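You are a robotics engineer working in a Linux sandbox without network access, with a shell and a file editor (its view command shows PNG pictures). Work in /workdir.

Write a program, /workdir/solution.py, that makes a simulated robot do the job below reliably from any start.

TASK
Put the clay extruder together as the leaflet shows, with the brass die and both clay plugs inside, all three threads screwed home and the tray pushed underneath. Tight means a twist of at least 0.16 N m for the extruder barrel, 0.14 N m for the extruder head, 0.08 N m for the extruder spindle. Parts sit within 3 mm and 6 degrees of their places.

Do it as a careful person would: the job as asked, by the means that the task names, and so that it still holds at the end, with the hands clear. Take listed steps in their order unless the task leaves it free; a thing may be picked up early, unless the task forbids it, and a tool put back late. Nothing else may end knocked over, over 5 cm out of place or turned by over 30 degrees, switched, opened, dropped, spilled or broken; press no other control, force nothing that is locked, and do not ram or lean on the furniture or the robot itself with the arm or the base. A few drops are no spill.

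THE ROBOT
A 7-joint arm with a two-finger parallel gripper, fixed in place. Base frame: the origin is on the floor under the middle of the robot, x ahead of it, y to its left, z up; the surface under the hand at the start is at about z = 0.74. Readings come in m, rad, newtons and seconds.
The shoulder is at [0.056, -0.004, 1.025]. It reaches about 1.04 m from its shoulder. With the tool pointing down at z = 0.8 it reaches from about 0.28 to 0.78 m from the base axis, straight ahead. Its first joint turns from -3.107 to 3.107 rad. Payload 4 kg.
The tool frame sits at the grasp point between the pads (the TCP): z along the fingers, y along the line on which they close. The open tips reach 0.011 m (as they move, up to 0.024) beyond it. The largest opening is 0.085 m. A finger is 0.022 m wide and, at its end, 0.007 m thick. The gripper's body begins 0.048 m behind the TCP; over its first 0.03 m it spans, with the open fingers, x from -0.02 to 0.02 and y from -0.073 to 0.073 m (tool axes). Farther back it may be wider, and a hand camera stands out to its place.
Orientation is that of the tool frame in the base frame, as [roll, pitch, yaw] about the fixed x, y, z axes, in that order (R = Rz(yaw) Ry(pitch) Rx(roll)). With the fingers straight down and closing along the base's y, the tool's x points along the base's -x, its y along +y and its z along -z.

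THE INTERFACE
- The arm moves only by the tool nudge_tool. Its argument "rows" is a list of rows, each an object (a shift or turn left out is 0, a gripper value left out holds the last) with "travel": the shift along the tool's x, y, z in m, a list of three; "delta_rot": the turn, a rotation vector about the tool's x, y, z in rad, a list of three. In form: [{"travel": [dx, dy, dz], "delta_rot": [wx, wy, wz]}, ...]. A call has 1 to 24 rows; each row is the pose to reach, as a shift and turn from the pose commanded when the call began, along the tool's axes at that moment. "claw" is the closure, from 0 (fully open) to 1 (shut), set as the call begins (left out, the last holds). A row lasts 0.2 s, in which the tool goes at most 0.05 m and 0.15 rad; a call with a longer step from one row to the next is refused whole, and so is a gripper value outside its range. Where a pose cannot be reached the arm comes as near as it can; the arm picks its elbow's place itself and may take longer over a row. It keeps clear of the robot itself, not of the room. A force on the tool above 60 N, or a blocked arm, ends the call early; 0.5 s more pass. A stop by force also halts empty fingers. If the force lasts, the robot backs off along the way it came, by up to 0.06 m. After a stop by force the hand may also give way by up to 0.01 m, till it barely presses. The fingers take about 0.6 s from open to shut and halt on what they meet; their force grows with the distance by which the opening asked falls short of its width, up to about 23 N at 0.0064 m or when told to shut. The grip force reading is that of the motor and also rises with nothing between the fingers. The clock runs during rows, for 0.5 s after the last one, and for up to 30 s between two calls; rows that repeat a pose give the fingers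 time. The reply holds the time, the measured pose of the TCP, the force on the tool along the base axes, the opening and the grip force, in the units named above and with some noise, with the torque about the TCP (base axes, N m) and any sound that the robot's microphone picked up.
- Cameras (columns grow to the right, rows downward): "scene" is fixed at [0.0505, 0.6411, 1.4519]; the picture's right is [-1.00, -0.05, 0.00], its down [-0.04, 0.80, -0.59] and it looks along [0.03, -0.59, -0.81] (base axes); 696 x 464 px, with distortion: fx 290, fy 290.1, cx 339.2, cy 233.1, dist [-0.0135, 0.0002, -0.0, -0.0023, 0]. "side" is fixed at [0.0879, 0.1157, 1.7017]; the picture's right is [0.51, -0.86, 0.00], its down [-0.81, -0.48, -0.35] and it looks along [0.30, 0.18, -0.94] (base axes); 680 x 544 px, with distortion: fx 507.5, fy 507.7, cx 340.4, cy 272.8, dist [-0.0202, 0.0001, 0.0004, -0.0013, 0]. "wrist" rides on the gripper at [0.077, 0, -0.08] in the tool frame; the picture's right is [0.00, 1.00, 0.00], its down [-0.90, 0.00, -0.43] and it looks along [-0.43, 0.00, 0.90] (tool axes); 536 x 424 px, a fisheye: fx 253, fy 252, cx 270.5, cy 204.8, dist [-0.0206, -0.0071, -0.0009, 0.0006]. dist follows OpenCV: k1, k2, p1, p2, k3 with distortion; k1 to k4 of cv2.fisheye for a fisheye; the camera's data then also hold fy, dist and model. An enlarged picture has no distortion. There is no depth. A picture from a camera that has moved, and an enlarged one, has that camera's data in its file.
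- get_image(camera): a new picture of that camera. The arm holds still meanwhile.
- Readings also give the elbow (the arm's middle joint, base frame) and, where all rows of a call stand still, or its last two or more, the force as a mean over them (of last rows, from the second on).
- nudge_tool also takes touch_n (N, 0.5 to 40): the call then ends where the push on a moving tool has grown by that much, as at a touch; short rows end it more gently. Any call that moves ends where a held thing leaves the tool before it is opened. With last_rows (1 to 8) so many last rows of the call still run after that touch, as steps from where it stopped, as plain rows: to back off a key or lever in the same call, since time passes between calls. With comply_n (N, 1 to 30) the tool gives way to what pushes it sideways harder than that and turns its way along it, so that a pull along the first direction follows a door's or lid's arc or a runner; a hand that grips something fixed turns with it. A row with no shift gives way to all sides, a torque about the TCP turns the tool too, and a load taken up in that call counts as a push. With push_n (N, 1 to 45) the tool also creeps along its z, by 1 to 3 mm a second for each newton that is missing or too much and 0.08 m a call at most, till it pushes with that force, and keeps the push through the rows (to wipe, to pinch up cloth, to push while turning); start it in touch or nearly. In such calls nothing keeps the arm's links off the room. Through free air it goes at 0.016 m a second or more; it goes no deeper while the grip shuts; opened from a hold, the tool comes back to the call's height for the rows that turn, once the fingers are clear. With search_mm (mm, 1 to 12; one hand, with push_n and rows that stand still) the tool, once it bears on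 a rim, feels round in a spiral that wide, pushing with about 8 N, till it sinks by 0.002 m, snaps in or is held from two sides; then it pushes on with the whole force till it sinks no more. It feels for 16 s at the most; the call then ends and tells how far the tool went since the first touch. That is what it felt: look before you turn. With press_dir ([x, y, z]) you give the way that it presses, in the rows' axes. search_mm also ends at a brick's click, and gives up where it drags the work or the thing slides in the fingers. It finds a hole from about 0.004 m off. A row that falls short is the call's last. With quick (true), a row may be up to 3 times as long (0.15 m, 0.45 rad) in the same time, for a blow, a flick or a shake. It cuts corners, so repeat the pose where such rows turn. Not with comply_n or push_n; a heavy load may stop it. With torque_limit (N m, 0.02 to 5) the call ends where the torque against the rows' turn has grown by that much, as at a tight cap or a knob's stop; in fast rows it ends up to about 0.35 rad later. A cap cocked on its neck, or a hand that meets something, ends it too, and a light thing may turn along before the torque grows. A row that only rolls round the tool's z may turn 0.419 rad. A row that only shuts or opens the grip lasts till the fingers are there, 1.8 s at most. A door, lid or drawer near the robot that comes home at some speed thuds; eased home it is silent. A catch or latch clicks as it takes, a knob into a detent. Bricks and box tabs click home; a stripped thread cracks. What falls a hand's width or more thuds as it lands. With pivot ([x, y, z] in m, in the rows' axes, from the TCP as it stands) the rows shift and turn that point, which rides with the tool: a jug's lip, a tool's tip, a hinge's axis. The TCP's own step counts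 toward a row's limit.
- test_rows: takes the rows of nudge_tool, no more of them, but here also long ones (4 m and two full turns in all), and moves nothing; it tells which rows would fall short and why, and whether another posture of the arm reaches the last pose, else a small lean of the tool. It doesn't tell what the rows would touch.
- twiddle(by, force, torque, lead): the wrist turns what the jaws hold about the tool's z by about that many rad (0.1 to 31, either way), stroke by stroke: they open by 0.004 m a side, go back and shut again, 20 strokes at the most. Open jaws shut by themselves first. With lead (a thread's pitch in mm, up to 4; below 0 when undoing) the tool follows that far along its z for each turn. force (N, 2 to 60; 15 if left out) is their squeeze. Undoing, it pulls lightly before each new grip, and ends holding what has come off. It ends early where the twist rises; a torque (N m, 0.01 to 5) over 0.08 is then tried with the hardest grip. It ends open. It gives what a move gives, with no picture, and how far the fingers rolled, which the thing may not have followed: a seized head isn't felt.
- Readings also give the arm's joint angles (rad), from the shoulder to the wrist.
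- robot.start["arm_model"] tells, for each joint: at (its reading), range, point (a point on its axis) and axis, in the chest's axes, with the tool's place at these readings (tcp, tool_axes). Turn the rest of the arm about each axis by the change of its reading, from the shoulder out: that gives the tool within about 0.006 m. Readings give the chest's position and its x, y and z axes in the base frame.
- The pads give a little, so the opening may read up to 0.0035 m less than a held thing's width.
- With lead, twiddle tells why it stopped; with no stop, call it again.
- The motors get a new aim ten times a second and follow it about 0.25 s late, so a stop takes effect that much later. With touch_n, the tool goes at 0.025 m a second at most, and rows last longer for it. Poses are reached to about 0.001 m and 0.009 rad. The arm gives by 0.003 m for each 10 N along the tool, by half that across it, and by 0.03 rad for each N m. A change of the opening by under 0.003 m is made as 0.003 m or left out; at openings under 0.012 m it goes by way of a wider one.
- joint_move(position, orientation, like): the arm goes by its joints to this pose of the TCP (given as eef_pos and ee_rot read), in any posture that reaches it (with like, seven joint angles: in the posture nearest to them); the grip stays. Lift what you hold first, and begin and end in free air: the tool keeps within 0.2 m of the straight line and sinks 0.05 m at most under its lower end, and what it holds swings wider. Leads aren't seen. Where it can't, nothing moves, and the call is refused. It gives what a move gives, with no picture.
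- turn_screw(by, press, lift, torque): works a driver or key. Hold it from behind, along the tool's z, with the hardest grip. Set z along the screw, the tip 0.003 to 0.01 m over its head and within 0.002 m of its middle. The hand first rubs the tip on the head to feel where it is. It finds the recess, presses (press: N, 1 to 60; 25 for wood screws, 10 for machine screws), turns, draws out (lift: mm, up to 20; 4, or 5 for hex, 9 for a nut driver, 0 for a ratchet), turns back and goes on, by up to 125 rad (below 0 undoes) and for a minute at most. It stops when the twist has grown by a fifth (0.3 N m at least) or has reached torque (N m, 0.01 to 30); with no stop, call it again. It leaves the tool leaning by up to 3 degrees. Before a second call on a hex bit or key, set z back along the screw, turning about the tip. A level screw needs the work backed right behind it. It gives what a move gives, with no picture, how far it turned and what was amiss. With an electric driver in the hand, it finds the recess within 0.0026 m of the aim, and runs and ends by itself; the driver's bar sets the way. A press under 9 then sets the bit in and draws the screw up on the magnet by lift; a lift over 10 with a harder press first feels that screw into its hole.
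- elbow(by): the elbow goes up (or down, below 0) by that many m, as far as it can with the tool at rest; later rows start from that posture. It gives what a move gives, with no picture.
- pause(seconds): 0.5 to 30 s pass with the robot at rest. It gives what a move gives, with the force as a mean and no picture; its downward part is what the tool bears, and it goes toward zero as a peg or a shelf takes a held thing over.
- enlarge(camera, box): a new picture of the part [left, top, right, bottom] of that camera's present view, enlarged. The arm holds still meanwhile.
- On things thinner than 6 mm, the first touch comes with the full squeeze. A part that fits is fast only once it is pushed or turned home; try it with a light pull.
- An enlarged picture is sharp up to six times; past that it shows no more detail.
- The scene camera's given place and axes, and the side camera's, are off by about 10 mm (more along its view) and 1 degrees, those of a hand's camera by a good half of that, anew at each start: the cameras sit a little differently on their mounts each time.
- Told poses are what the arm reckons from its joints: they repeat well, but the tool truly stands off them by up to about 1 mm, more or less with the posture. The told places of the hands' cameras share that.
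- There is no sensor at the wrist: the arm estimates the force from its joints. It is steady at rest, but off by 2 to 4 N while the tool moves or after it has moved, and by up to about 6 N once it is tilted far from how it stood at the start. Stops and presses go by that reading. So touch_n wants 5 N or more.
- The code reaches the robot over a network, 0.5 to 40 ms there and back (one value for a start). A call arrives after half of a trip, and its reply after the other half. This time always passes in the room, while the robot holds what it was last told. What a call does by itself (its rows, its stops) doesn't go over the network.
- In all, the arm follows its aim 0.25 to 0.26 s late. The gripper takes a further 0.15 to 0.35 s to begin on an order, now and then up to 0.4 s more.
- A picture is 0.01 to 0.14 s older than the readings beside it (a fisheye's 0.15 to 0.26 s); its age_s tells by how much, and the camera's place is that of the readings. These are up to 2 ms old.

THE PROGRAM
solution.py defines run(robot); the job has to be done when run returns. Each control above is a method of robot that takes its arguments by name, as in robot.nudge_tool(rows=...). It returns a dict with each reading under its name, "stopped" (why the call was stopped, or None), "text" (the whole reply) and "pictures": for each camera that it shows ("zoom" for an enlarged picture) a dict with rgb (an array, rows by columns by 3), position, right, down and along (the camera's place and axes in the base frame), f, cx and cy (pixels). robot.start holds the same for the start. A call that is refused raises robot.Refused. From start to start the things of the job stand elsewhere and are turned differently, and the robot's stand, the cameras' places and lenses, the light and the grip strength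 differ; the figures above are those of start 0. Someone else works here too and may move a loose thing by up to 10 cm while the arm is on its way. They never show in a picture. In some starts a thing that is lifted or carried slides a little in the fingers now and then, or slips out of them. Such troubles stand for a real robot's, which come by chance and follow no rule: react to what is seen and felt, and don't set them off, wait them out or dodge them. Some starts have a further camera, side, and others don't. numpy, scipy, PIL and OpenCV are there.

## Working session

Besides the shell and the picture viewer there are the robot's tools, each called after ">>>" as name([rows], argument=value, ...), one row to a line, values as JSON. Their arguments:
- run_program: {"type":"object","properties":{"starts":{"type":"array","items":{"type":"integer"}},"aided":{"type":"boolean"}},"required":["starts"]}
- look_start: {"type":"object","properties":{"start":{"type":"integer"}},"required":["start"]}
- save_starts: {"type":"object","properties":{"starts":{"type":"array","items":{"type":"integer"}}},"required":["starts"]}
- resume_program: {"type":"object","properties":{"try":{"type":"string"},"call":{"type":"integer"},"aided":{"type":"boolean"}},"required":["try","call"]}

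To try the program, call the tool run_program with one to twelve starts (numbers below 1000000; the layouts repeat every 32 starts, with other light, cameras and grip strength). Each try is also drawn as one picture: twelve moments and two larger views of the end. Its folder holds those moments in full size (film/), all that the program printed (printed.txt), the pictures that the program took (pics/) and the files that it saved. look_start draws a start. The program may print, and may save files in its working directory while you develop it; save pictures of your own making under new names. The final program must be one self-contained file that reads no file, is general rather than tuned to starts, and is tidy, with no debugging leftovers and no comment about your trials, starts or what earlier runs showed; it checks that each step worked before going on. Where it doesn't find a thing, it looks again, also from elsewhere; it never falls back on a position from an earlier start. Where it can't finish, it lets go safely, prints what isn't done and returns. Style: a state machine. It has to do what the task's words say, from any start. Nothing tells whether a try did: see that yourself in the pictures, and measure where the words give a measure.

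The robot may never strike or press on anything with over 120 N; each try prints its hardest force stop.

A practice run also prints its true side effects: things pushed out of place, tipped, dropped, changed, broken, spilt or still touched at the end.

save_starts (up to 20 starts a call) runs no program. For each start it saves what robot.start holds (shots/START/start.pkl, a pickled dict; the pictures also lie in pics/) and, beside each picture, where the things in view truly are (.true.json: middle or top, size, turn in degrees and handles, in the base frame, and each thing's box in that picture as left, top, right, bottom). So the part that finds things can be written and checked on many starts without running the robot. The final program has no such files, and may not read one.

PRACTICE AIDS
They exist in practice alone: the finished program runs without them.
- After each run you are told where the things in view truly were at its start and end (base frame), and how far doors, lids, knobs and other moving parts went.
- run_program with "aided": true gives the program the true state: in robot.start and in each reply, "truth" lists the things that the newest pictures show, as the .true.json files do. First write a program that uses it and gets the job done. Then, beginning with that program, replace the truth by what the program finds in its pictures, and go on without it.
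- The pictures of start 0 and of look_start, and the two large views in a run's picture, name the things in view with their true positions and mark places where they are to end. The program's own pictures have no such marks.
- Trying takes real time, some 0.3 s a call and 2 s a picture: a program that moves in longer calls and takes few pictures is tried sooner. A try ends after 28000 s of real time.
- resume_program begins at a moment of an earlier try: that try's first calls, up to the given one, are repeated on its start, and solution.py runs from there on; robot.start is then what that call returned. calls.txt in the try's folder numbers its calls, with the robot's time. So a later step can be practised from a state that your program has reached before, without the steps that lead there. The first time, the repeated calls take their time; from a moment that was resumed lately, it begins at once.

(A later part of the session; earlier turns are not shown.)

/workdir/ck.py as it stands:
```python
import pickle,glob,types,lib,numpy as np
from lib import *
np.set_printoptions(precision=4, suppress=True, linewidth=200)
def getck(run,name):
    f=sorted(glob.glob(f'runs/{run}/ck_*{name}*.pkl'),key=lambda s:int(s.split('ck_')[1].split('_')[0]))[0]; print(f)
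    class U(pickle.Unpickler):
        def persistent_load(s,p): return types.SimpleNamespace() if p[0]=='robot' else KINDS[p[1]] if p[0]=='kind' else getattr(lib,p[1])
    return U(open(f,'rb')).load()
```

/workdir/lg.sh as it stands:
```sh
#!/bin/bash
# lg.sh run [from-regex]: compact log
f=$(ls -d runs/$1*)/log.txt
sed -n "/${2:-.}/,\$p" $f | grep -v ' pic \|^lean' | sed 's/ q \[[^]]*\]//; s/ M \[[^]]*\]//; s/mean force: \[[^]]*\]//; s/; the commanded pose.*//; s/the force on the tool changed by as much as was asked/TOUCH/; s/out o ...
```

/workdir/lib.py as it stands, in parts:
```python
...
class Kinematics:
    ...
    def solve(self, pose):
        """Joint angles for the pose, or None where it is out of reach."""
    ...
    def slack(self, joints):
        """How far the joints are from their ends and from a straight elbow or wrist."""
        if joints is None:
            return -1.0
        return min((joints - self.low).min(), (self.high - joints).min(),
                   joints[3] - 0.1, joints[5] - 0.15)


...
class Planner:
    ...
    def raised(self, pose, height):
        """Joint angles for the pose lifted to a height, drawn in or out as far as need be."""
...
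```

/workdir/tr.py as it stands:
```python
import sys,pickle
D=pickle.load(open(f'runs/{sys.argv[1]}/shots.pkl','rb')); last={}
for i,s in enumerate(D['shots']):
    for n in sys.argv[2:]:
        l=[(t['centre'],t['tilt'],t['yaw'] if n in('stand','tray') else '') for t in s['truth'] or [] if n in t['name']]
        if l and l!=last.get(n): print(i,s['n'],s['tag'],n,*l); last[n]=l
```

```bash
cd /workdir && ./lg.sh 017_start146 . 200 | head -8; cat > t10.py <<'E'
from ck import *
A=getck('017_start146','RECOVER'); H=A.hand; sc=A.scene; P=A.planner; K=P.kinematics
print(A.arm.pose.p,A.arm.joints,K.solve(A.arm.pose),K.slack(K.solve(A.arm.pose)),A.arm.pose.R,K.low,K.high)
for h in (0,1.0,1.1,1.15): print(P.raised(A.arm.pose,h))
E
python3 t10.py; for r in 150 159; do ./lg.sh 017_start$r . 200 | grep -B9 -A3 'SETBACK' | cut -c1-190; done; python3 tr.py 017_start156 stand
```

```text
== SURVEY die
#2 0.9/1 nudge 2 {'claw': 0.0} [ 459. 39.7 1053.9] F [0.0, 0.0, 0.0] w85.2 g0 
SETBACK no clear way for the arm
== RECOVER die
CKPT RECOVER_die 2
#3 3.0/3 pause 0 {'seconds': 1.5} [ 459. 39.7 1053.9] F [-0.1, 0.0, 0.1] w85.2 g0 
#4 4.5/4 elbow 0 {'by': 0.3} [ 459. 39.8 1054. ] F [0.5, -0.7, -1.0] w85.2 g0 OOR: row 1
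== SURVEY die
runs/017_start146/ck_2_RECOVER_die.pkl
[0.459  0.0397 1.0539] [-0.656  0.415 -1.1    1.548  0.37   1.407  2.669] [ 0.0967  0.2269 -0.      1.5723 -0.0037  1.3421  3.0422] 0.01213727071252313 [[-1.      0.0036  0.    ]
 [ 0.0036  1.      0.0036]
 [ 0.      0.0036 -1.    ]] [-3.0543 -2.1991 -3.0543  0.0349 -3.0543 -2.042  -3.0543] [3.0543 2.1991 3.0543 2.5307 3.0543 2.042  3.0543]
None
None
None
None
hold die 0.88 64 0.88 67 [-0.4 0.2 -0.3 -0.4 0.4 0. ] [-0.4 0.2 -0.3 -0.4 0.4 0. ]
== INSERT die
CKPT INSERT_die 50
share 0.8376623376623377
#51 99.2/191 nudge 9 [559.5 382.9 862.5] F [-0.9, 0.6, -1.5] w40.3 g29 
sight stand 0.66 135 [ 0.1 -0. 1.1]
hold die 0.9 66 0.9 72 [ 0.1 -0. -0.1 0. -0. -0. ] [ 0.1 -0. -0.1 0. -0.1 -0. ]
#54 100.8/196 nudge 3 [559.9 382.7 837.9] F [-1.4, 0.4, 1.2] w0.0 g22 stopped in row 3: the held thing left the tool
#55 102.3/199 nudge 7 {'touch_n': 7.0} [560. 382.6 837.9] F [0.3, -0.3, -0.1] w0.0 g22 stopped in row 4: TOUCH
SETBACK the die slipped out of the fingers
== RECOVER die
CKPT RECOVER_die 55
#56 104.3/204 pause 0 {'seconds': 1.5} [560.1 382.7 837.9] F [0.5, -0.2, -0.4] w0.0 g21 
--
#247 558.0/874 nudge 3 [557.4 383. 975.9] F [-0.2, 0.2, -0.3] w42.8 g28 
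#248 558.9/877 nudge 2 [557.9 383.2 976.4] F [-1.6, -1.0, -1.4] w42.8 g29 
#249 559.9/879 nudge 2 [559.2 382.6 977.2] F [-0.2, -0.4, -1.8] w42.8 g29 
#250 560.8/881 nudge 2 [558.2 382.1 975.2] F [1.5, -1.3, -4.3] w42.5 g29 
#251 562.4/885 nudge 7 {'touch_n': 7.0} [558.2 382.1 975.2] F [1.3, -0.7, -1.9] w42.5 g29 stopped in row 5: TOUCH
insert spindle foot 160.6722625245589 lowest 151.5 [ 1.3 -0.7 -1.9]
#252 579.5/927 nudge 3 {'push_n': 8, 'search_mm': 4, 'press_dir': [-0.1355811448782528, -0.000403585062283017, 0.9907661632658838]} [558. 381.9 974.9] F [2.5, -1.8, 5.6] w42.8 g29 | the tool
searched foot 160.39813722731176 None
#253 581.0/930 nudge 4 [556. 381.6 994.6] F [-0.6, 0.6, -1.4] w42.8 g29 
SETBACK the spindle did not go in
== RECOVER spindle
CKPT RECOVER_spindle 253
#254 583.1/933 pause 0 {'seconds': 1.5} [556. 381.5 994.5] F [-0.6, 0.6, -1.4] w42.8 g29 
sight stand 0.56 73 [-0.1 -0.6 -0.1]
check die 0.83 64 foot 60.25 seat 59.8 tilt 0.2 [-0.8 1.2] least 0.33
== FETCH barrel
CKPT FETCH_barrel 79
#80 158.2/298 nudge 2 {'claw': 0.297} [531.2 529.2 886.9] F [-0.1, 0.0, -0.7] w60.5 g0 
#81 162.2/301 nudge 16 [717.3 118.5 849.2] F [-1.3, -1.5, -0.9] w60.5 g0 
take barrel lean 75 0.49 [0.2757 1.9341 0.1111] tilt 96.9 95.8
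#83 163.5/303 nudge 2 [710.9 130.7 821.9] F [-0.9, -0.3, 0.7] w60.5 g0 
#84 164.9/305 nudge 9 {'touch_n': 7.0} [708.1 133. 812.4] F [-0.3, -1.1, 1.6] w60.5 g0 stopped in row 4: TOUCH
SETBACK the fingers met something on their way to the barrel
== RECOVER barrel
CKPT RECOVER_barrel 84
#85 166.9/308 pause 0 {'seconds': 1.5} [708.2 132.9 812.4] F [-0.2, -1.1, 1.1] w60.5 g0 
0 1  stand ([0.509, 0.363, 0.772], 0, -47.0)
58 254 CHECK spindle stand ([0.51, 0.369, 0.772], 0, -51.0)
```

```bash
cd /workdir && sed -n '/== FETCH spindle/,/== SCREW/p' runs/017_start150/log.txt | grep -v '^CKPT' | sed 's/ M \[[^]]*\]//' | cut -c1-260 | head -48; python3 tr.py 017_start150 spindle
```

```text
== FETCH spindle
#236 542.2/852 nudge 2 {'claw': 0.332} [382.8 249.6 986.4] F [2.1, 0.4, -0.7] w57.2 g0 q [ 0.48  0.01 -0.18  2.21  0.01  0.39 -0.01] mean force: [2.11, 0.45, -0.59]
#237 545.3/854 nudge 9  [639.2 178.9 894.8] F [0.6, -0.5, -2.0] w57.2 g0 q [ 0.19  0.74 -0.14  1.27  0.04  1.    0.44] 
#238 pic 68 FETCH spindle {'camera': 'wrist', 'box': [201, 129, 336, 263]}
take spindle lean 8 0.62 [-0.0159 -0.835   1.0541] tilt 0.3 0.2
#239 546.4/856 nudge 2  [642.6 181.  866.2] F [0.6, -0.2, 0.5] w57.2 g0 q [ 0.2   0.78 -0.13  1.3   0.05  0.94  0.43] 
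#240 548.7/858 nudge 9 {'touch_n': 7.0} [646.  184.5 826.2] F [0.7, 0.0, -0.3] w57.2 g0 q [ 0.21  0.84 -0.13  1.32  0.05  0.86  0.43] 
#241 550.6/860 nudge 2 {'claw': 1.0} [646.  184.5 826.5] F [1.1, 0.2, -0.2] w42.5 g28 q [ 0.21  0.84 -0.13  1.32  0.05  0.86  0.43] mean force: [1.03, 0.22, -0.19]
#242 552.1/862 nudge 5  [645.  185.5 866.5] F [-0.1, -0.4, -2.3] w42.5 g30 q [ 0.21  0.79 -0.13  1.28  0.05  0.95  0.43] 
#243 pic 69 FETCH spindle {'camera': 'wrist', 'box': [182, 156, 353, 327]}
hold spindle 0.48 19 0.48 17 [-0.3  0.2 -0.2 -0.2  0.3 -0. ] [-0.2  0.3 -0.4 -0.2  0.3 -0. ]
== INSERT spindle
share 0.8963414634146342
#244 556.4/870 nudge 16  [ 558.3  383.9 1001.4] F [1.3, -0.5, -1.1] w42.5 g29 q [ 0.52  0.74 -0.23  0.94  0.1   1.35  0.39] 
#245 pic 70 INSERT spindle {'camera': 'wrist', 'box': [218, 156, 322, 260]}
sight head 0.44 11 [-0.7 -0.3  0.6]
#246 pic 71 INSERT spindle {'camera': 'wrist', 'box': [183, 156, 354, 328]}
hold spindle 0.47 12 0.43 9 [ 0.2 -0.3 -0.   0.1  0.   0. ] [-0.6 -0.3 -0.5  0.1 -1.4  0. ]
#247 558.0/874 nudge 3  [557.4 383.  975.9] F [-0.2, 0.2, -0.3] w42.8 g28 q [ 0.52  0.74 -0.23  1.01  0.11  1.27  0.39] 
#248 558.9/877 nudge 2  [557.9 383.2 976.4] F [-1.6, -1.0, -1.4] w42.8 g29 q [ 0.52  0.75 -0.23  1.    0.1   1.28  0.39] 
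#249 559.9/879 nudge 2  [559.2 382.6 977.2] F [-0.2, -0.4, -1.8] w42.8 g29 q [ 0.52  0.74 -0.23  1.01  0.11  1.28  0.39] 
#250 560.8/881 nudge 2  [558.2 382.1 975.2] F [1.5, -1.3, -4.3] w42.5 g29 q [ 0.52  0.74 -0.23  1.01  0.11  1.27  0.39] 
#251 562.4/885 nudge 7 {'touch_n': 7.0} [558.2 382.1 975.2] F [1.3, -0.7, -1.9] w42.5 g29 q [ 0.52  0.74 -0.23  1.01  0.11  1.27  0.39] stopped in row 5: the force on the tool changed by as much as was asked; the commanded pose now lies on the row's line, as f
insert spindle foot 160.6722625245589 lowest 151.5 [ 1.3 -0.7 -1.9]
#252 579.5/927 nudge 3 {'push_n': 8, 'search_mm': 4, 'press_dir': [-0.1355811448782528, -0.000403585062283017, 0.9907661632658838]} [558.  381.9 974.9] F [2.5, -1.8, 5.6] w42.8 g29 q [ 0.51  0.74 -0.24  1.03  0.11  1.25  0.42] mean force: [0.68, 0.19, 6.16] | 
searched foot 160.39813722731176 None
#253 581.0/930 nudge 4  [556.  381.6 994.6] F [-0.6, 0.6, -1.4] w42.8 g29 q [ 0.52  0.73 -0.24  0.98  0.11  1.32  0.42] 
SETBACK the spindle did not go in
== RECOVER spindle
#254 583.1/933 pause 0 {'seconds': 1.5} [556.  381.5 994.5] F [-0.6, 0.6, -1.4] w42.8 g29 q [ 0.52  0.73 -0.24  0.98  0.11  1.32  0.42] mean force: [-0.56, 0.6, -1.41]
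#255 584.7/935 nudge 5  [ 493.1  335.1 1042. ] F [1.3, 0.2, -1.3] w42.8 g29 q [ 0.59  0.6  -0.13  1.05  0.07  1.5  -0.05] 
#256 pic 72 RECOVER spindle {'camera': 'wrist', 'box': [194, 17, 346, 168]}
refind stand 0.63 97 [-0.5054 -0.5143 -1.3672]
== INSERT spindle
share 0.8963414634146342
#257 586.6/939 nudge 5  [ 559.2  382.6 1002. ] F [1.0, -0.8, -1.3] w42.8 g28 q [ 0.52  0.74 -0.23  0.94  0.1   1.35  0.39] 
#258 pic 73 INSERT spindle {'camera': 'wrist', 'box': [216, 155, 320, 259]}
sight head 0.45 10 [-0.3 -0.3  0.6]
#259 pic 74 INSERT spindle {'camera': 'wrist', 'box': [182, 156, 353, 327]}
hold spindle 0.33 -12 0.54 20 [ 2.6 -0.1  0.5 -0.2  2.2 -0. ] [-0.  -0.1  6.  -0.1  2.1 -0. ]
#260 588.2/943 nudge 3  [558.8 382.7 983.1] F [2.0, 0.0, 0.3] w42.8 g29 q [ 0.54  0.77 -0.22  0.94  0.12  1.35  0.38] 
#261 590.1/947 nudge 7 {'touch_n': 7.0} [558.6 382.4 975.2] F [0.0, -0.5, 2.8] w42.5 g28 q [ 0.54  0.77 -0.22  0.96  0.12  1.33  0.38] 
insert spindle foot 154.66312905105704 lowest 151.5 [ 0.  -0.5  2.8]
#262 591.5/948 nudge 2 {'claw': 0.332} [559.  382.5 972.5] F [-0.2, -0.8, -1.4] w56.9 g0 q [ 0.54  0.78 -0.22  0.96  0.12  1.33  0.38] mean force: [0.06, -0.64, 0.69]
#263 592.6/950 nudge 3  [557.7 380.4 998.2] F [0.3, -1.9, -2.2] w56.9 g0 q [ 0.54  0.76 -0.22  0.91  0.12  1.4   0.38] 
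#264 594.3/951 nudge 2  [ 556.8  376.7 1031.2] F [0.1, 0.3, -0.3] w56.9 g0 q [ 0.54  0.75 -0.22  0.82  0.11  1.49  0.39] 
== CHECK spindle
#265 595.7/952 nudge 2 {'claw': 0.0} [ 556.8  376.7 1031.7] F [0.7, 0.2, -0.5] w85.1 g0 q [ 0.54  0.75 -0.22  0.82  0.11  1.49  0.39] mean force: [0.54, 0.06, -0.61]
0 1  spindle ([0.648, 0.186, 0.785], 0, '')
69 243 FETCH spindle spindle ([0.647, 0.187, 0.825], 0, '')
70 245 INSERT spindle spindle ([0.559, 0.386, 0.96], 0, '')
72 256 RECOVER spindle spindle ([0.49, 0.333, 0.995], 6, '')
73 258 INSERT spindle spindle ([0.561, 0.386, 0.955], 2, '')
75 267 CHECK spindle spindle ([0.56, 0.384, 0.928], 0, '')
77 298 CHECK spindle spindle ([0.56, 0.384, 0.918], 0, '')
```

```bash
cd /workdir && python3 tr.py 017_start159 barrel | head -4; sed -n '/== INSERT spindle/,/== FETCH tray/p' runs/017_start156/log.txt | grep -v '^CKPT\|^eef\|^ee_\|^ft_\|^mom\|^wid\|^grip\|^joint\|^elb\|^chest\|^mean' | sed 's/ q \[[^]]*\]//; s/mean force: \[[^]]*\]//' | cut -c1-330 | head -48
```

```text
0 1  barrel ([0.689, 0.132, 0.777], 96, '')
56 140 FETCH barrel barrel ([0.689, 0.133, 0.818], 96, '')
57 144 INSERT barrel barrel ([0.452, 0.337, 0.888], 0, '')
58 146 INSERT barrel barrel ([0.498, 0.471, 0.887], 1, '')
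== INSERT spindle
share 0.926829268292683
#215 493.0/799 nudge 21  [ 507.9  361.9 1001.6] F [-1.1, 1.2, -1.5] M [-0.07, -0.17, -0.02] w42.8 g29 
#216 494.1/800 elbow 0 {'by': 0.3} [ 507.5  362.1 1001.9] F [-0.5, 1.1, -2.9] M [-0.03, -0.05, -0.04] w42.8 g29 out of reach, approached as far as the arm can: row 1
#217 pic 56 INSERT spindle {'camera': 'wrist', 'box': [221, 129, 330, 238]}
sight head 0.52 32 [ 0.8 -0.7 -1.1]
#218 pic 57 INSERT spindle {'camera': 'wrist', 'box': [190, 137, 369, 316]}
hold spindle 0.49 12 0.49 10 [ 0.3  0.3 -0.3 -0.2 -0.1  0. ] [ 0.3  0.3 -0.4 -0.2 -0.1  0. ]
#219 495.7/805 nudge 3  [509.5 360.4 973.8] F [0.0, 2.4, -1.5] M [-0.21, 0.02, -0.04] w42.8 g29 
#220 496.6/806 nudge 2  [508.3 360.6 974.9] F [0.1, 2.2, -2.0] M [-0.17, 0.01, -0.08] w42.8 g28 
#221 497.5/808 nudge 2  [508.4 361.8 974.2] F [-0.4, 2.2, -1.9] M [-0.16, -0.06, -0.1] w42.8 g28 
#222 498.4/809 nudge 2  [508.5 360.9 973.9] F [-0.1, 2.1, -2.1] M [-0.13, 0.0, -0.05] w42.8 g29 
#223 500.5/813 nudge 7 {'touch_n': 7.0} [509.  362.1 969.2] F [0.4, 3.1, -1.8] M [-0.25, -0.02, 0.0] w42.8 g29 stopped in row 7: the force on the tool changed by as much as was asked; the commanded pose now lies on the row's line, as far along as the tool got
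insert spindle foot 156.8335353572633 lowest 151.5 [ 0.4  3.1 -1.8]
#224 517.6/857 nudge 3 {'push_n': 8, 'search_mm': 4, 'press_dir': [0.003999989333341867, -0.013592126292286965, 0.9998996220562277]} [510.4 363.  969.2] F [-9.3, -2.3, 5.1] M [-0.12, 0.42, -0.07] w42.8 g28  | the tool went since the first touch: [0.0015, 0.0009, 0.0]
searched foot 156.83389266692137 None
== SCREW spindle
#225 540.8/906 twidd 0 {'by': 6.9, 'lead': 2.5, 'torque': 0.14} [509.5 368.8 968.2] F [1.1, 2.0, -1.7] M [-0.21, 0.18, -0.07] w63.6 g0  | fingers rolled: 6.894 | strokes: 3
#226 546.2/910 nudge 24  [508.8 362.2 960.5] F [0.5, 1.7, -2.9] M [-0.1, 0.08, -0.01] w63.6 g0 
#227 547.9/912 nudge 6  [509.  362.2 960.3] F [-0.8, 2.0, -2.1] M [-0.31, -0.06, 0.01] w63.6 g0 
#228 549.0/913 elbow 0 {'by': 0.3} [509.2 362.3 960.8] F [-0.6, 1.3, -3.2] M [-0.16, -0.05, -0.03] w63.6 g0 out of reach, approached as far as the arm can: row 1
#229 550.0/913 nudge 2  [508.3 362.6 960.8] F [-0.1, 0.6, -2.4] M [-0.07, -0.02, 0.02] w63.6 g0 
#230 550.9/914 nudge 2  [509.5 361.5 961. ] F [-0.5, 1.2, -1.9] M [-0.2, -0.02, 0.02] w63.6 g0 
#231 551.8/915 nudge 2  [508.4 362.5 961. ] F [-0.2, 1.5, -2.0] M [-0.18, 0.01, -0.01] w63.6 g0 
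#232 552.7/916 nudge 2  [509.4 362.3 960.8] F [-0.1, 1.9, -2.1] M [-0.22, 0.03, -0.01] w63.6 g0 
#233 576.8/958 twidd 0 {'by': 6.9, 'lead': 2.5, 'torque': 0.14} [509.8 369.4 959.8] F [1.3, 1.2, -0.7] M [-0.13, 0.24, 0.01] w67.6 g0  | fingers rolled: 6.894 | strokes: 3
#234 582.1/963 nudge 24  [508.7 362.4 957.9] F [-1.2, 1.5, -1.2] M [-0.14, -0.11, -0.16] w67.6 g0 
#235 583.9/964 nudge 6  [509.4 361.6 958.1] F [-0.2, 1.6, -2.5] M [-0.19, 0.12, -0.03] w67.6 g0 
#236 584.8/965 nudge 2  [509.1 361.6 958.1] F [0.0, 1.7, -2.4] M [-0.2, 0.13, -0.03] w67.6 g0 
#237 585.7/966 nudge 2  [509.2 362.8 957.9] F [-0.3, 1.5, -3.0] M [-0.18, 0.06, -0.02] w67.6 g0 
#238 586.6/966 nudge 2  [508.6 362.1 958.7] F [0.0, 2.1, -2.2] M [-0.27, 0.1, -0.02] w67.6 g0 
#239 610.5/1009 twidd 0 {'by': 6.9, 'lead': 2.5, 'torque': 0.14} [509.8 368.8 958. ] F [-0.1, 2.1, -0.9] M [-0.2, -0.01, 0.03] w66.4 g0  | fingers rolled: 6.894 | strokes: 3
#240 615.8/1013 nudge 24  [508.8 362.1 955.1] F [0.9, 1.9, -1.0] M [-0.24, 0.19, 0.02] w66.4 g0 
#241 617.5/1014 nudge 6  [509.5 361.8 955.1] F [0.2, 2.2, -1.5] M [-0.22, 0.05, -0.08] w66.4 g0 
#242 618.5/1015 elbow 0 {'by': 0.3} [509.5 361.7 955.1] F [0.6, 2.2, -0.5] M [-0.26, 0.14, -0.11] w66.4 g0 out of reach, approached as far as the arm can: row 1
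#243 619.5/1016 nudge 2  [508.5 361.9 956.4] F [0.9, 2.6, -0.8] M [-0.27, 0.2, -0.06] w66.4 g0 
#244 620.4/1017 nudge 2  [508.9 362.8 955.1] F [0.8, 2.3, -1.2] M [-0.24, 0.15, -0.05] w66.4 g0 
#245 621.3/1018 nudge 2  [508.6 361.6 955.1] F [0.9, 2.7, -1.4] M [-0.29, 0.18, -0.01] w66.4 g0 
#246 622.2/1018 nudge 2  [508.7 362.1 956.4] F [0.7, 2.5, -1.7] M [-0.24, 0.17, -0.04] w66.4 g0 
#247 641.6/1053 twidd 0 {'by': 6.9, 'lead': 2.5, 'torque': 0.14} [509.8 368.9 955.8] F [0.2, 2.2, -0.8] M [-0.24, 0.07, -0.16] w67.2 g0  | fingers rolled: 3.875 | strokes: 3 | stopped: the twist at the wrist rose to the torque asked for
#248 642.9/1054 nudge 2 {'claw': 0.142} [509.8 368.9 955.8] F [0.2, 2.2, -0.7] M [-0.23, 0.07, -0.16] w73.3 g0 
#249 644.0/1055 nudge 3  [509.9 368.4 980.9] F [1.6, 1.2, -1.1] M [-0.02, 0.35, -0.12] w73.3 g0 
#250 645.0/1056 nudge 2  [ 509.8  368.8 1016.4] F [0.7, 1.6, -2.2] M [-0.13, 0.18, -0.1] w73.3 g0 
#251 646.4/1057 elbow 0 {'by': 0.3} [ 510.   368.8 1015.9] F [0.7, 1.3, -1.9] M [-0.09, 0.16, -0.14] w73.3 g0 out of reach, approached as far as the arm can: row 1
== CHECK spindle
#252 647.7/1058 nudge 2 {'claw': 0.0} [ 510.   368.8 1015.9] F [0.7, 1.4, -1.9] M [-0.1, 0.17, -0.14] w85.3 g0 
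#253 651.6/1061 nudge 17  [ 565.9  404.  1014.5] F [0.4, 0.7, -1.1] M [-0.07, 0.21, -0.02] w85.3 g0 
#254 pic 58 CHECK spindle {'camera': 'wrist', 'box': [203, 190, 340, 327]}
```

```bash
cd /workdir && wc -l src/*.py && cat build.sh && cat src/10_head.py src/20_arm.py
```

```text
  113 src/10_head.py
  125 src/20_arm.py
  167 src/25_shapes.py
  121 src/30_cam.py
   86 src/35_fit.py
  179 src/40_scene.py
   73 src/45_look.py
  167 src/47_chart.py
  202 src/50_plan.py
  185 src/55_survey.py
  156 src/60_work.py
  376 src/70_job.py
 1950 total
#!/bin/bash
# build.sh [experiment [checkpoint.pkl]]: without argument the final program
cd /workdir
if [ -z "$1" ]; then cat src/*.py | grep -v '^ *log(' > solution.py
else cat src/*.py | sed 's/^def run(robot):/def real_run(robot):/' > solution.py; cat dev/proxy.py dev/aid.py dev/$1.py >> solution.py
  if [ -n "$2" ]; then python3 -c "import sys,base64,zlib;print('CK=',base64.b64encode(zlib.compress(open('$2','rb').read())))" >> solution.py; else echo 'CK=None' >> solution.py; fi
fi
cat src/*.py > lib.py; echo 'log = lambda *a: None' >> lib.py
python3 -m py_compile solution.py
"""Assembles the clay extruder: die, barrel, two plugs, piston, head, spindle, tray."""
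from contextlib import contextmanager
from dataclasses import dataclass, field, replace
from enum import Enum
from itertools import product

import cv2
import numpy as np
from scipy import ndimage
from scipy.optimize import least_squares
from scipy.spatial.transform import Rotation

MM = 1e-3
DEG = np.pi / 180
UP = np.array([0.0, 0.0, 1.0])
TABLE_Z = 0.74


class Setback(Exception):
    """A step did not work; the state machine decides what to do about it."""


# ---------------------------------------------------------------- geometry

def unit(v):
    v = np.asarray(v, float)
    return v / (np.linalg.norm(v, axis=-1, keepdims=True) + 1e-12)


def heading(angle):
    return np.array([np.cos(angle), np.sin(angle), 0.0])


def bearing(v):
    return np.arctan2(v[1], v[0])


def wrap(angle):
    return (angle + np.pi) % (2 * np.pi) - np.pi


def angle_between(a, b):
    return np.arccos(np.clip(unit(a) @ unit(b), -1, 1))


def turn(rotvec):
    return cv2.Rodrigues(np.asarray(rotvec, float))[0]


def rotvec(matrix):
    return Rotation.from_matrix(matrix).as_rotvec()


def swing(a, b):
    """The shortest rotation that takes direction a to direction b."""
    return turn(unit(np.cross(a, b)) * angle_between(a, b))


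@dataclass(frozen=True, eq=False)
class Pose:
    p: np.ndarray
    R: np.ndarray = field(default_factory=lambda: np.eye(3))

    @staticmethod
    def of(p, z, x):
        """The pose at p with the given z axis and its x axis nearest to x."""
        z = unit(z)
        x = unit(x - z * (x @ z))
        return Pose(np.asarray(p, float), np.column_stack([x, np.cross(z, x), z]))

    x = property(lambda self: self.R[:, 0])
    y = property(lambda self: self.R[:, 1])
    z = property(lambda self: self.R[:, 2])

    def __matmul__(self, other):
        return Pose(self.p + self.R @ other.p, self.R @ other.R)

    def inverse(self):
        return Pose(-self.R.T @ self.p, self.R.T)

    def outer(self, points):
        return np.asarray(points) @ self.R.T + self.p

    def inner(self, points):
        return (np.asarray(points) - self.p) @ self.R

    def shifted(self, shift):
        return Pose(self.p + shift, self.R)

    def at_height(self, z):
        return Pose(np.array([self.p[0], self.p[1], z]), self.R)

    def toward(self, other, share):
        return Pose(self.p + share * (other.p - self.p),
                    self.R @ turn(share * rotvec(self.R.T @ other.R)))


def spun(angle):
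    return Pose(np.zeros(3), turn(UP * angle))


def levelled(pose):
    """The pose, set level on the table."""
    return Pose(pose.p).at_height(TABLE_Z) @ spun(bearing(pose.x))


def pitched(angle):
    """A turn about the tool's y; a positive one lifts the camera's side."""
    return Pose(np.zeros(3), turn([0, angle, 0]))


def backed(tool, distance):
    return tool.shifted(-distance * tool.z)


# ---------------------------------------------------------------- the arm

class Kinematics:
    """Reach and joint limits of the arm with its elbow up."""

    def __init__(self, start):
        model = start["arm_model"]
        chest = Pose(np.array(start["chest position"]), np.array(start["chest axes"]).T)
        axes = np.array(model["tool_axes"]) @ chest.R.T
        self.low, self.high = np.array(model["range"]).T
        self.points = chest.outer(model["point"])
        self.axes = unit(np.array(model["axis"]) @ chest.R.T)
        self.tool = Pose.of(chest.outer(model["tcp"]), axes[2], axes[0])
        self.tool, self.points, self.axes = self.chain(-np.array(model["at"]))
        self.base = self.points[0] * [1, 1, 0]
        self.signs = np.sign(self.axes.sum(1))

    def chain(self, joints):
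        """The tool's pose, and a point and the axis of each joint."""
        link, points, axes = Pose(np.zeros(3)), [], []
        for point, axis, angle in zip(self.points, self.axes, joints):
            points.append(link.outer(point))
            axes.append(link.R @ axis)
            R = turn(axis * angle)
            link = link @ Pose(point - R @ point, R)
        return link @ self.tool, np.array(points), np.array(axes)

    def solve(self, pose):
        """Joint angles for the pose, or None where it is out of reach."""
        shoulder, elbow, wrist = self.points[[1, 3, 5], 2]
        upper, fore = elbow - shoulder, wrist - elbow
        centre = pose.p - (self.tool.p[2] - wrist) * pose.z - self.base - shoulder * UP
        swivel, out = bearing(centre), np.hypot(*centre[:2])
        cosine = (out ** 2 + centre[2] ** 2 - upper ** 2 - fore ** 2) / (2 * upper * fore)
        if abs(cosine) > 1:
            return None
        bend = np.arccos(cosine)
        lift = np.arctan2(out, centre[2]) - np.arctan2(fore * np.sin(bend), upper + fore * cosine)
        rest = (turn(UP * swivel) @ turn([0, lift + bend, 0])).T @ pose.R @ self.tool.R.T
        return self.signs * [swivel, lift, 0, bend, bearing(rest[:, 2]),
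                             np.arccos(np.clip(rest[2, 2], -1, 1)), np.arctan2(rest[2, 1], -rest[2, 0])]

    def slack(self, joints):
        """How far the joints are from their ends and from a straight elbow or wrist."""
        if joints is None:
            return -1.0
        return min((joints - self.low).min(), (self.high - joints).min(),
                   joints[3] - 0.1, joints[5] - 0.15)


class Arm:
    """Moves the tool and keeps the latest readings."""
    OPENING = 0.0853

    def __init__(self, robot):
        self.robot = robot
        self.kinematics = Kinematics(robot.start)
        self.read(robot.start)
        self.aim = self.pose

    def read(self, reply):
        self.pose = Pose(np.array(reply["eef_pos"]),
                         Rotation.from_euler("xyz", reply["ee_rot"]).as_matrix())
        self.joints = np.array(reply["joint angles"])
        self.force = np.array(reply["ft_force"])
        self.width = reply["width"]
        self.squeeze = reply["gripper_force"]
        self.stopped = reply["stopped"]
        self.text = reply["text"]

    def call(self, control, **arguments):
        self.read(getattr(self.robot, control)(**arguments))
        self.aim = self.pose

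    def follow(self, poses, **options):
        """Runs through the poses, one a row. Returns why it was stopped, or None."""
        for first in range(0, len(poses), 24):
            batch = poses[first:first + 24]
            steps = [self.aim.inverse() @ pose for pose in batch]
            rows = [{"travel": s.p.tolist(), "delta_rot": rotvec(s.R).tolist()} for s in steps]
            self.call("nudge_tool", rows=rows, **options)
            if self.stopped:
                break
            self.aim = batch[-1]
        return self.stopped

    @staticmethod
    def line(start, goal, step=0.035, twist=0.12):
        rows = int(max(np.linalg.norm(goal.p - start.p) / step,
                       np.linalg.norm(rotvec(start.R.T @ goal.R)) / twist)) + 1
        return [start.toward(goal, (k + 1) / rows) for k in range(rows)]

    def move(self, goal, step=0.035, **options):
        return self.follow(self.line(self.aim, goal, step) + [goal], **options)

    def settle(self, goal):
        """Moves to the goal and works the joints' dead band out of the pose."""
        self.move(goal, step=0.015)
        for _ in range(3):
            miss = goal.p - self.pose.p
            if self.stopped or np.linalg.norm(miss * [1, 1, 0.5]) < 0.5 * MM:
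                break
            self.follow([self.aim.shifted(0.8 * miss)] * 2)

    def sweep(self, waypoints, step=0.04, twist=0.13):
        """Runs through the waypoints at an even speed."""
        waypoints = [self.aim, *waypoints]
        cost = [max(np.linalg.norm(b.p - a.p) / step, np.linalg.norm(rotvec(a.R.T @ b.R)) / twist)
                for a, b in zip(waypoints, waypoints[1:])]
        marks = np.r_[0, np.cumsum(np.array(cost) + 1e-6)]
        poses = []
        for mark in np.linspace(0, marks[-1], int(marks[-1]) + 2)[1:-1]:
            k = np.searchsorted(marks, mark) - 1
            poses.append(waypoints[k].toward(waypoints[k + 1], (mark - marks[k]) / cost[k]))
        return self.follow(poses + [waypoints[-1]] * 2)

    def elbow_up(self):
        if abs(self.joints[2]) > 0.4:
            self.call("elbow", by=0.3)

    def set_opening(self, width):
        claw = float(np.clip(1 - width / self.OPENING, 0, 1))
        self.follow([self.aim] * 2, claw=claw)
```

```bash
cd /workdir && cat src/50_plan.py
```

```text
# ---------------------------------------------------------------- planning

@dataclass
class Grip:
    hold: Pose          # the part in the tool's frame
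    width: float
    cost: float = 0.0

    opening = property(lambda self: self.width + (16 if self.width > 5 * MM else 10) * MM)
    lean = property(lambda self: angle_between(self.hold.z, -UP))


def pinch_grip(point, width, inset, lean, spin=0.0, offset=0.0):
    """The grip round a point of the part, with the camera toward the bearing spin."""
    tool = Pose.of(point, -UP, heading(spin)) @ pitched(lean)
    tool = backed(tool, fingertip(width) - inset).shifted(offset * np.sign(np.sin(2 * lean)) * tool.x)
    return Grip(tool.inverse(), width)


def grips(kind):
    """Round parts are held across their axis; the tray by an end wall, from either side."""
    found = []
    for rank, pinch in enumerate(kind.pinches):
        for lean, spin in product(pinch.leans, (0, np.pi) if kind.shape is TRAY else (0,)):
            point = np.array([0, -53.7 * (kind.shape is TRAY), pinch.height])
            grip = pinch_grip(point * MM, pinch.width * MM, pinch.inset * MM, lean * DEG, spin, pinch.offset * MM)
            grip.cost = 0.3 * rank + 0.012 * abs(abs(lean) - abs(pinch.leans[0])) + 0.05 * (lean < 0)
            found.append(grip)
    return found


class Planner:
    LEAST_GAP = 2.5 * MM
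    LEAST_SLACK = 0.06
    BACK = 0.07
    LIFT = 0.04
    STEP = np.array([0.035, 0.035, 0.06, 0.05, 0.1, 0.08, 0.15])

    def __init__(self, kinematics, scene):
        self.kinematics = kinematics
        self.scene = scene

    def ease(self, room, stations):
        """How well the arm can take these (tool pose, opening) pairs: 0 for not at all, up to 2."""
        slack = min(self.kinematics.slack(self.kinematics.solve(tool)) for tool, _ in stations)
        if slack < self.LEAST_SLACK:
            return 0.0
        gap = np.inf
        for tool, opening in stations:
            gap = min(gap, room.gap(tool, opening))
            if gap < self.LEAST_GAP:
                return 0.0
        return 1.2 * np.tanh(gap / (10 * MM)) + 0.8 * np.tanh(slack / 0.4)

    def grasp_ease(self, room, tool, grip):
        """The ease of taking a part at this tool pose, or of leaving it there."""
        return self.ease(room, [(tool, grip.opening), (tool, grip.width),
                                (backed(tool, 0.025), grip.opening),
                                (backed(tool, self.BACK), grip.opening),
                                (tool.shifted(self.LIFT * UP), grip.width)])

    def best_tool(self, room, poses, grip, roll=0.0):
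        """(ease, tool pose) for the easiest of a part's poses, best with the last joint near roll."""
        rated = []
        for pose in poses:
            tool = pose @ grip.hold.inverse()
            ease = self.grasp_ease(room, tool, grip) * (1 - 0.8 * tool.y[2] ** 2)
            if ease:
                ease /= 1 + 0.03 * abs(self.kinematics.solve(tool)[6] - roll)
            rated.append((ease, tool))
        return max(rated, key=lambda entry: entry[0])

    def picks(self, thing):
        """The (ease, grip, tool pose) with which the thing can be taken, the best first."""
        room, poses = self.scene.room(thing), thing.alike()
        rated = [(grip, *self.best_tool(room, poses, grip)) for grip in grips(thing.kind)]
        return sorted([(ease, grip, tool) for grip, ease, tool in rated if ease],
                      key=lambda pick: pick[1].cost - pick[0])

    def direct_pick(self, thing, goals):
        """The best (grip, tool pose) that serves to take the thing and bring it to a goal, or None."""
        room, rated = self.scene.room(thing), []
        for ease, grip, tool in self.picks(thing):
            least = min(ease, self.best_tool(room, goals, grip)[0])
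            if least:
                rated.append((least + 0.2 * ease - grip.cost, grip, tool))
        return max(rated, key=lambda entry: entry[0])[1:] if rated else None

    def free_spots(self, thing):
        """Level places with room round them and within easy reach, the best first."""
        scene, base, radius = self.scene, self.kinematics.base, thing.shape.size / 2
        spots = Chart.GRID[::7, ::7].reshape(-1, 3)
        out = np.linalg.norm((spots - base)[:, :2], axis=1)
        spots = spots[(out > 0.38) & (out < 0.66) & (depth_inside(scene.table, spots) > radius + 0.02)]
        ring = np.array([(radius + 8 * MM) * heading(angle) for angle in np.arange(0, 6.2, 0.39)])
        spots = spots[np.ptp(scene.floor(spots[:, None] + ring), axis=1) == 0]
        others = scene.room(thing).points[::7, :2]
        gaps = np.array([np.linalg.norm(others - spot[:2], axis=1).min() - radius for spot in spots])
        cost = (np.linalg.norm((spots - thing.centre)[:, :2], axis=1) - 4 * np.minimum(gaps, 0.07)
                + np.abs(np.linalg.norm((spots - base)[:, :2], axis=1) - 0.53))
        return [spots[k] for k in np.argsort(cost) if gaps[k] > 0.015][:30:3]

    def berth(self, thing, grip, tilts):
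        """A tool pose at which the thing, held in the grip, can be set down, or None."""
        room, spots = self.scene.room(thing), self.free_spots(thing)
        for tilt, spot in product(tilts, spots):
            outward, poses = bearing(spot - self.kinematics.base), []
            for way in either_way(80, 110, 140) if tilt else (0,):
                pose = spun(outward + way * DEG) @ pitched(tilt * DEG)
                pose = pose.shifted(spot - pose.outer(thing.shape.middle))
                poses += all_round(self.scene.resting(thing.shape, pose).shifted(1 * MM * UP))
            ease, tool = self.best_tool(room, poses, grip)
            if ease > 0.5:
                return tool
        return None

    def roundabout_pick(self, thing):
        """A (grip, tool pose) with which the thing can be laid down more handily, or None."""
        picks = self.picks(thing)
        for tilt, (_, grip, tool) in product(thing.kind.set_downs, picks):
            if self.berth(thing, grip, [tilt]):
                return grip, tool
        return None

    def stand_shift(self):
        """A clear slide of the stand that lets the upright hand reach over it; None if it needs or has none."""
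        scene, kinematics = self.scene, self.kinematics
        outward = bearing(scene.stand.p - kinematics.base)

        def reaches(shift):
            tool = Pose.of(scene.stand.p + shift + 0.27 * UP, -UP, heading(outward))
            return kinematics.slack(kinematics.solve(tool)) > 2 * self.LEAST_SLACK

        if reaches(0):
            return None
        others = scene.stand.inner(np.vstack([thing.points for thing in scene.loose]
                                             + [board.outer(BOARD.points) for board in scene.boards]))[:, :2]

        def gap(shift):
            return (np.abs(others - (shift @ scene.stand.R)[:2]) - STAND.high[:2]).max(1).min()

        shifts = []
        for way in range(-60, 61, 10):
            shift = np.zeros(3)
            while not reaches(shift + 8 * MM * heading(outward)) and np.linalg.norm(shift) < 0.15:
                further = shift - 3 * MM * heading(outward + way * DEG)
                if gap(further) < min(5 * MM, gap(np.zeros(3)) - 0.5 * MM):
                    break
                shift = further
            shifts.append(shift)
        best = min(shifts, key=lambda shift: shift @ heading(outward) + 0.3 * np.linalg.norm(shift))
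        return best if np.linalg.norm(best) > 5 * MM else None

    def raised(self, pose, height):
        """Joint angles for the pose lifted to a height, drawn in or out as far as need be."""
        inward = -heading(bearing(pose.p - self.kinematics.base))
        for pull in (0, 0.03, -0.03, 0.06, -0.06, 0.1, -0.1, 0.16):
            joints = self.kinematics.solve(pose.at_height(max(height, pose.p[2])).shifted(pull * inward))
            if self.kinematics.slack(joints) > 0.02:
                return joints
        return None

    def climb(self, pose, height):
        """Joint angles for the stages of a straight way up from the pose."""
        return [self.raised(pose, z) for z in np.arange(pose.p[2], height - 0.015, 0.04)]

    def paths(self, start, joints, goal, keep_low):
        """Ways from start to goal as lists of tool poses, the lowest first."""
        first, last = (self.kinematics.solve(pose) for pose in (start, goal))
        first = joints.copy() if first is None else first
        first[6] = joints[6] + wrap(first[6] - joints[6])
        back = (start.p - goal.p) * [1, 1, 0]
        vias = [[]]
        if keep_low and np.linalg.norm(back) > 0.16:
            vias = [[goal.shifted(distance * unit(back))] for distance in (0.11, 0.15)] + vias
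        for height, via in product((0, *np.arange(min(start.p[2], goal.p[2]) + 0.02, 1.2, 0.025)), vias):
            low = max(height, start.p[2])
            stops = [first, *self.climb(start, height), self.raised(start, height),
                     *(stop for pose in via if low < goal.p[2] for stop in
                       [*self.climb(pose.at_height(low), goal.p[2]), self.raised(pose, 0)]),
                     self.raised(goal, height), *self.climb(goal, height)[::-1], last]
            if all(stop is not None for stop in stops):
                path = np.vstack([np.linspace(a, b, int(np.abs((b - a) / self.STEP).max()) + 2)[1:]
                                  for a, b in zip(stops, stops[1:])])
                yield [self.kinematics.chain(point)[0] for point in path[:-1]] + [goal]

    def route(self, start, joints, goal, clearance, keep_low=False):
        """The lowest way that keeps clear; only near its ends may it be as tight as they are."""
        ends = [(start.p, clearance(start)), (goal.p, clearance(goal))]
        if self.kinematics.slack(self.kinematics.solve(goal)) < 0 or ends[1][1] < 1 * MM:
            raise Setback("a pose is out of reach")

        def needed(pose):
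            return min(gap - 2 * MM + 0.2 * max(np.linalg.norm(pose.p - point) - 0.03, 0) for point, gap in ends)

        for margin in (18 * MM, 9 * MM, 2 * MM):
            for poses in self.paths(start, joints, goal, keep_low):
                if all(clearance(pose) >= min(margin, needed(pose)) for pose in poses):
                    return poses
        raise Setback("no clear way for the arm")
```

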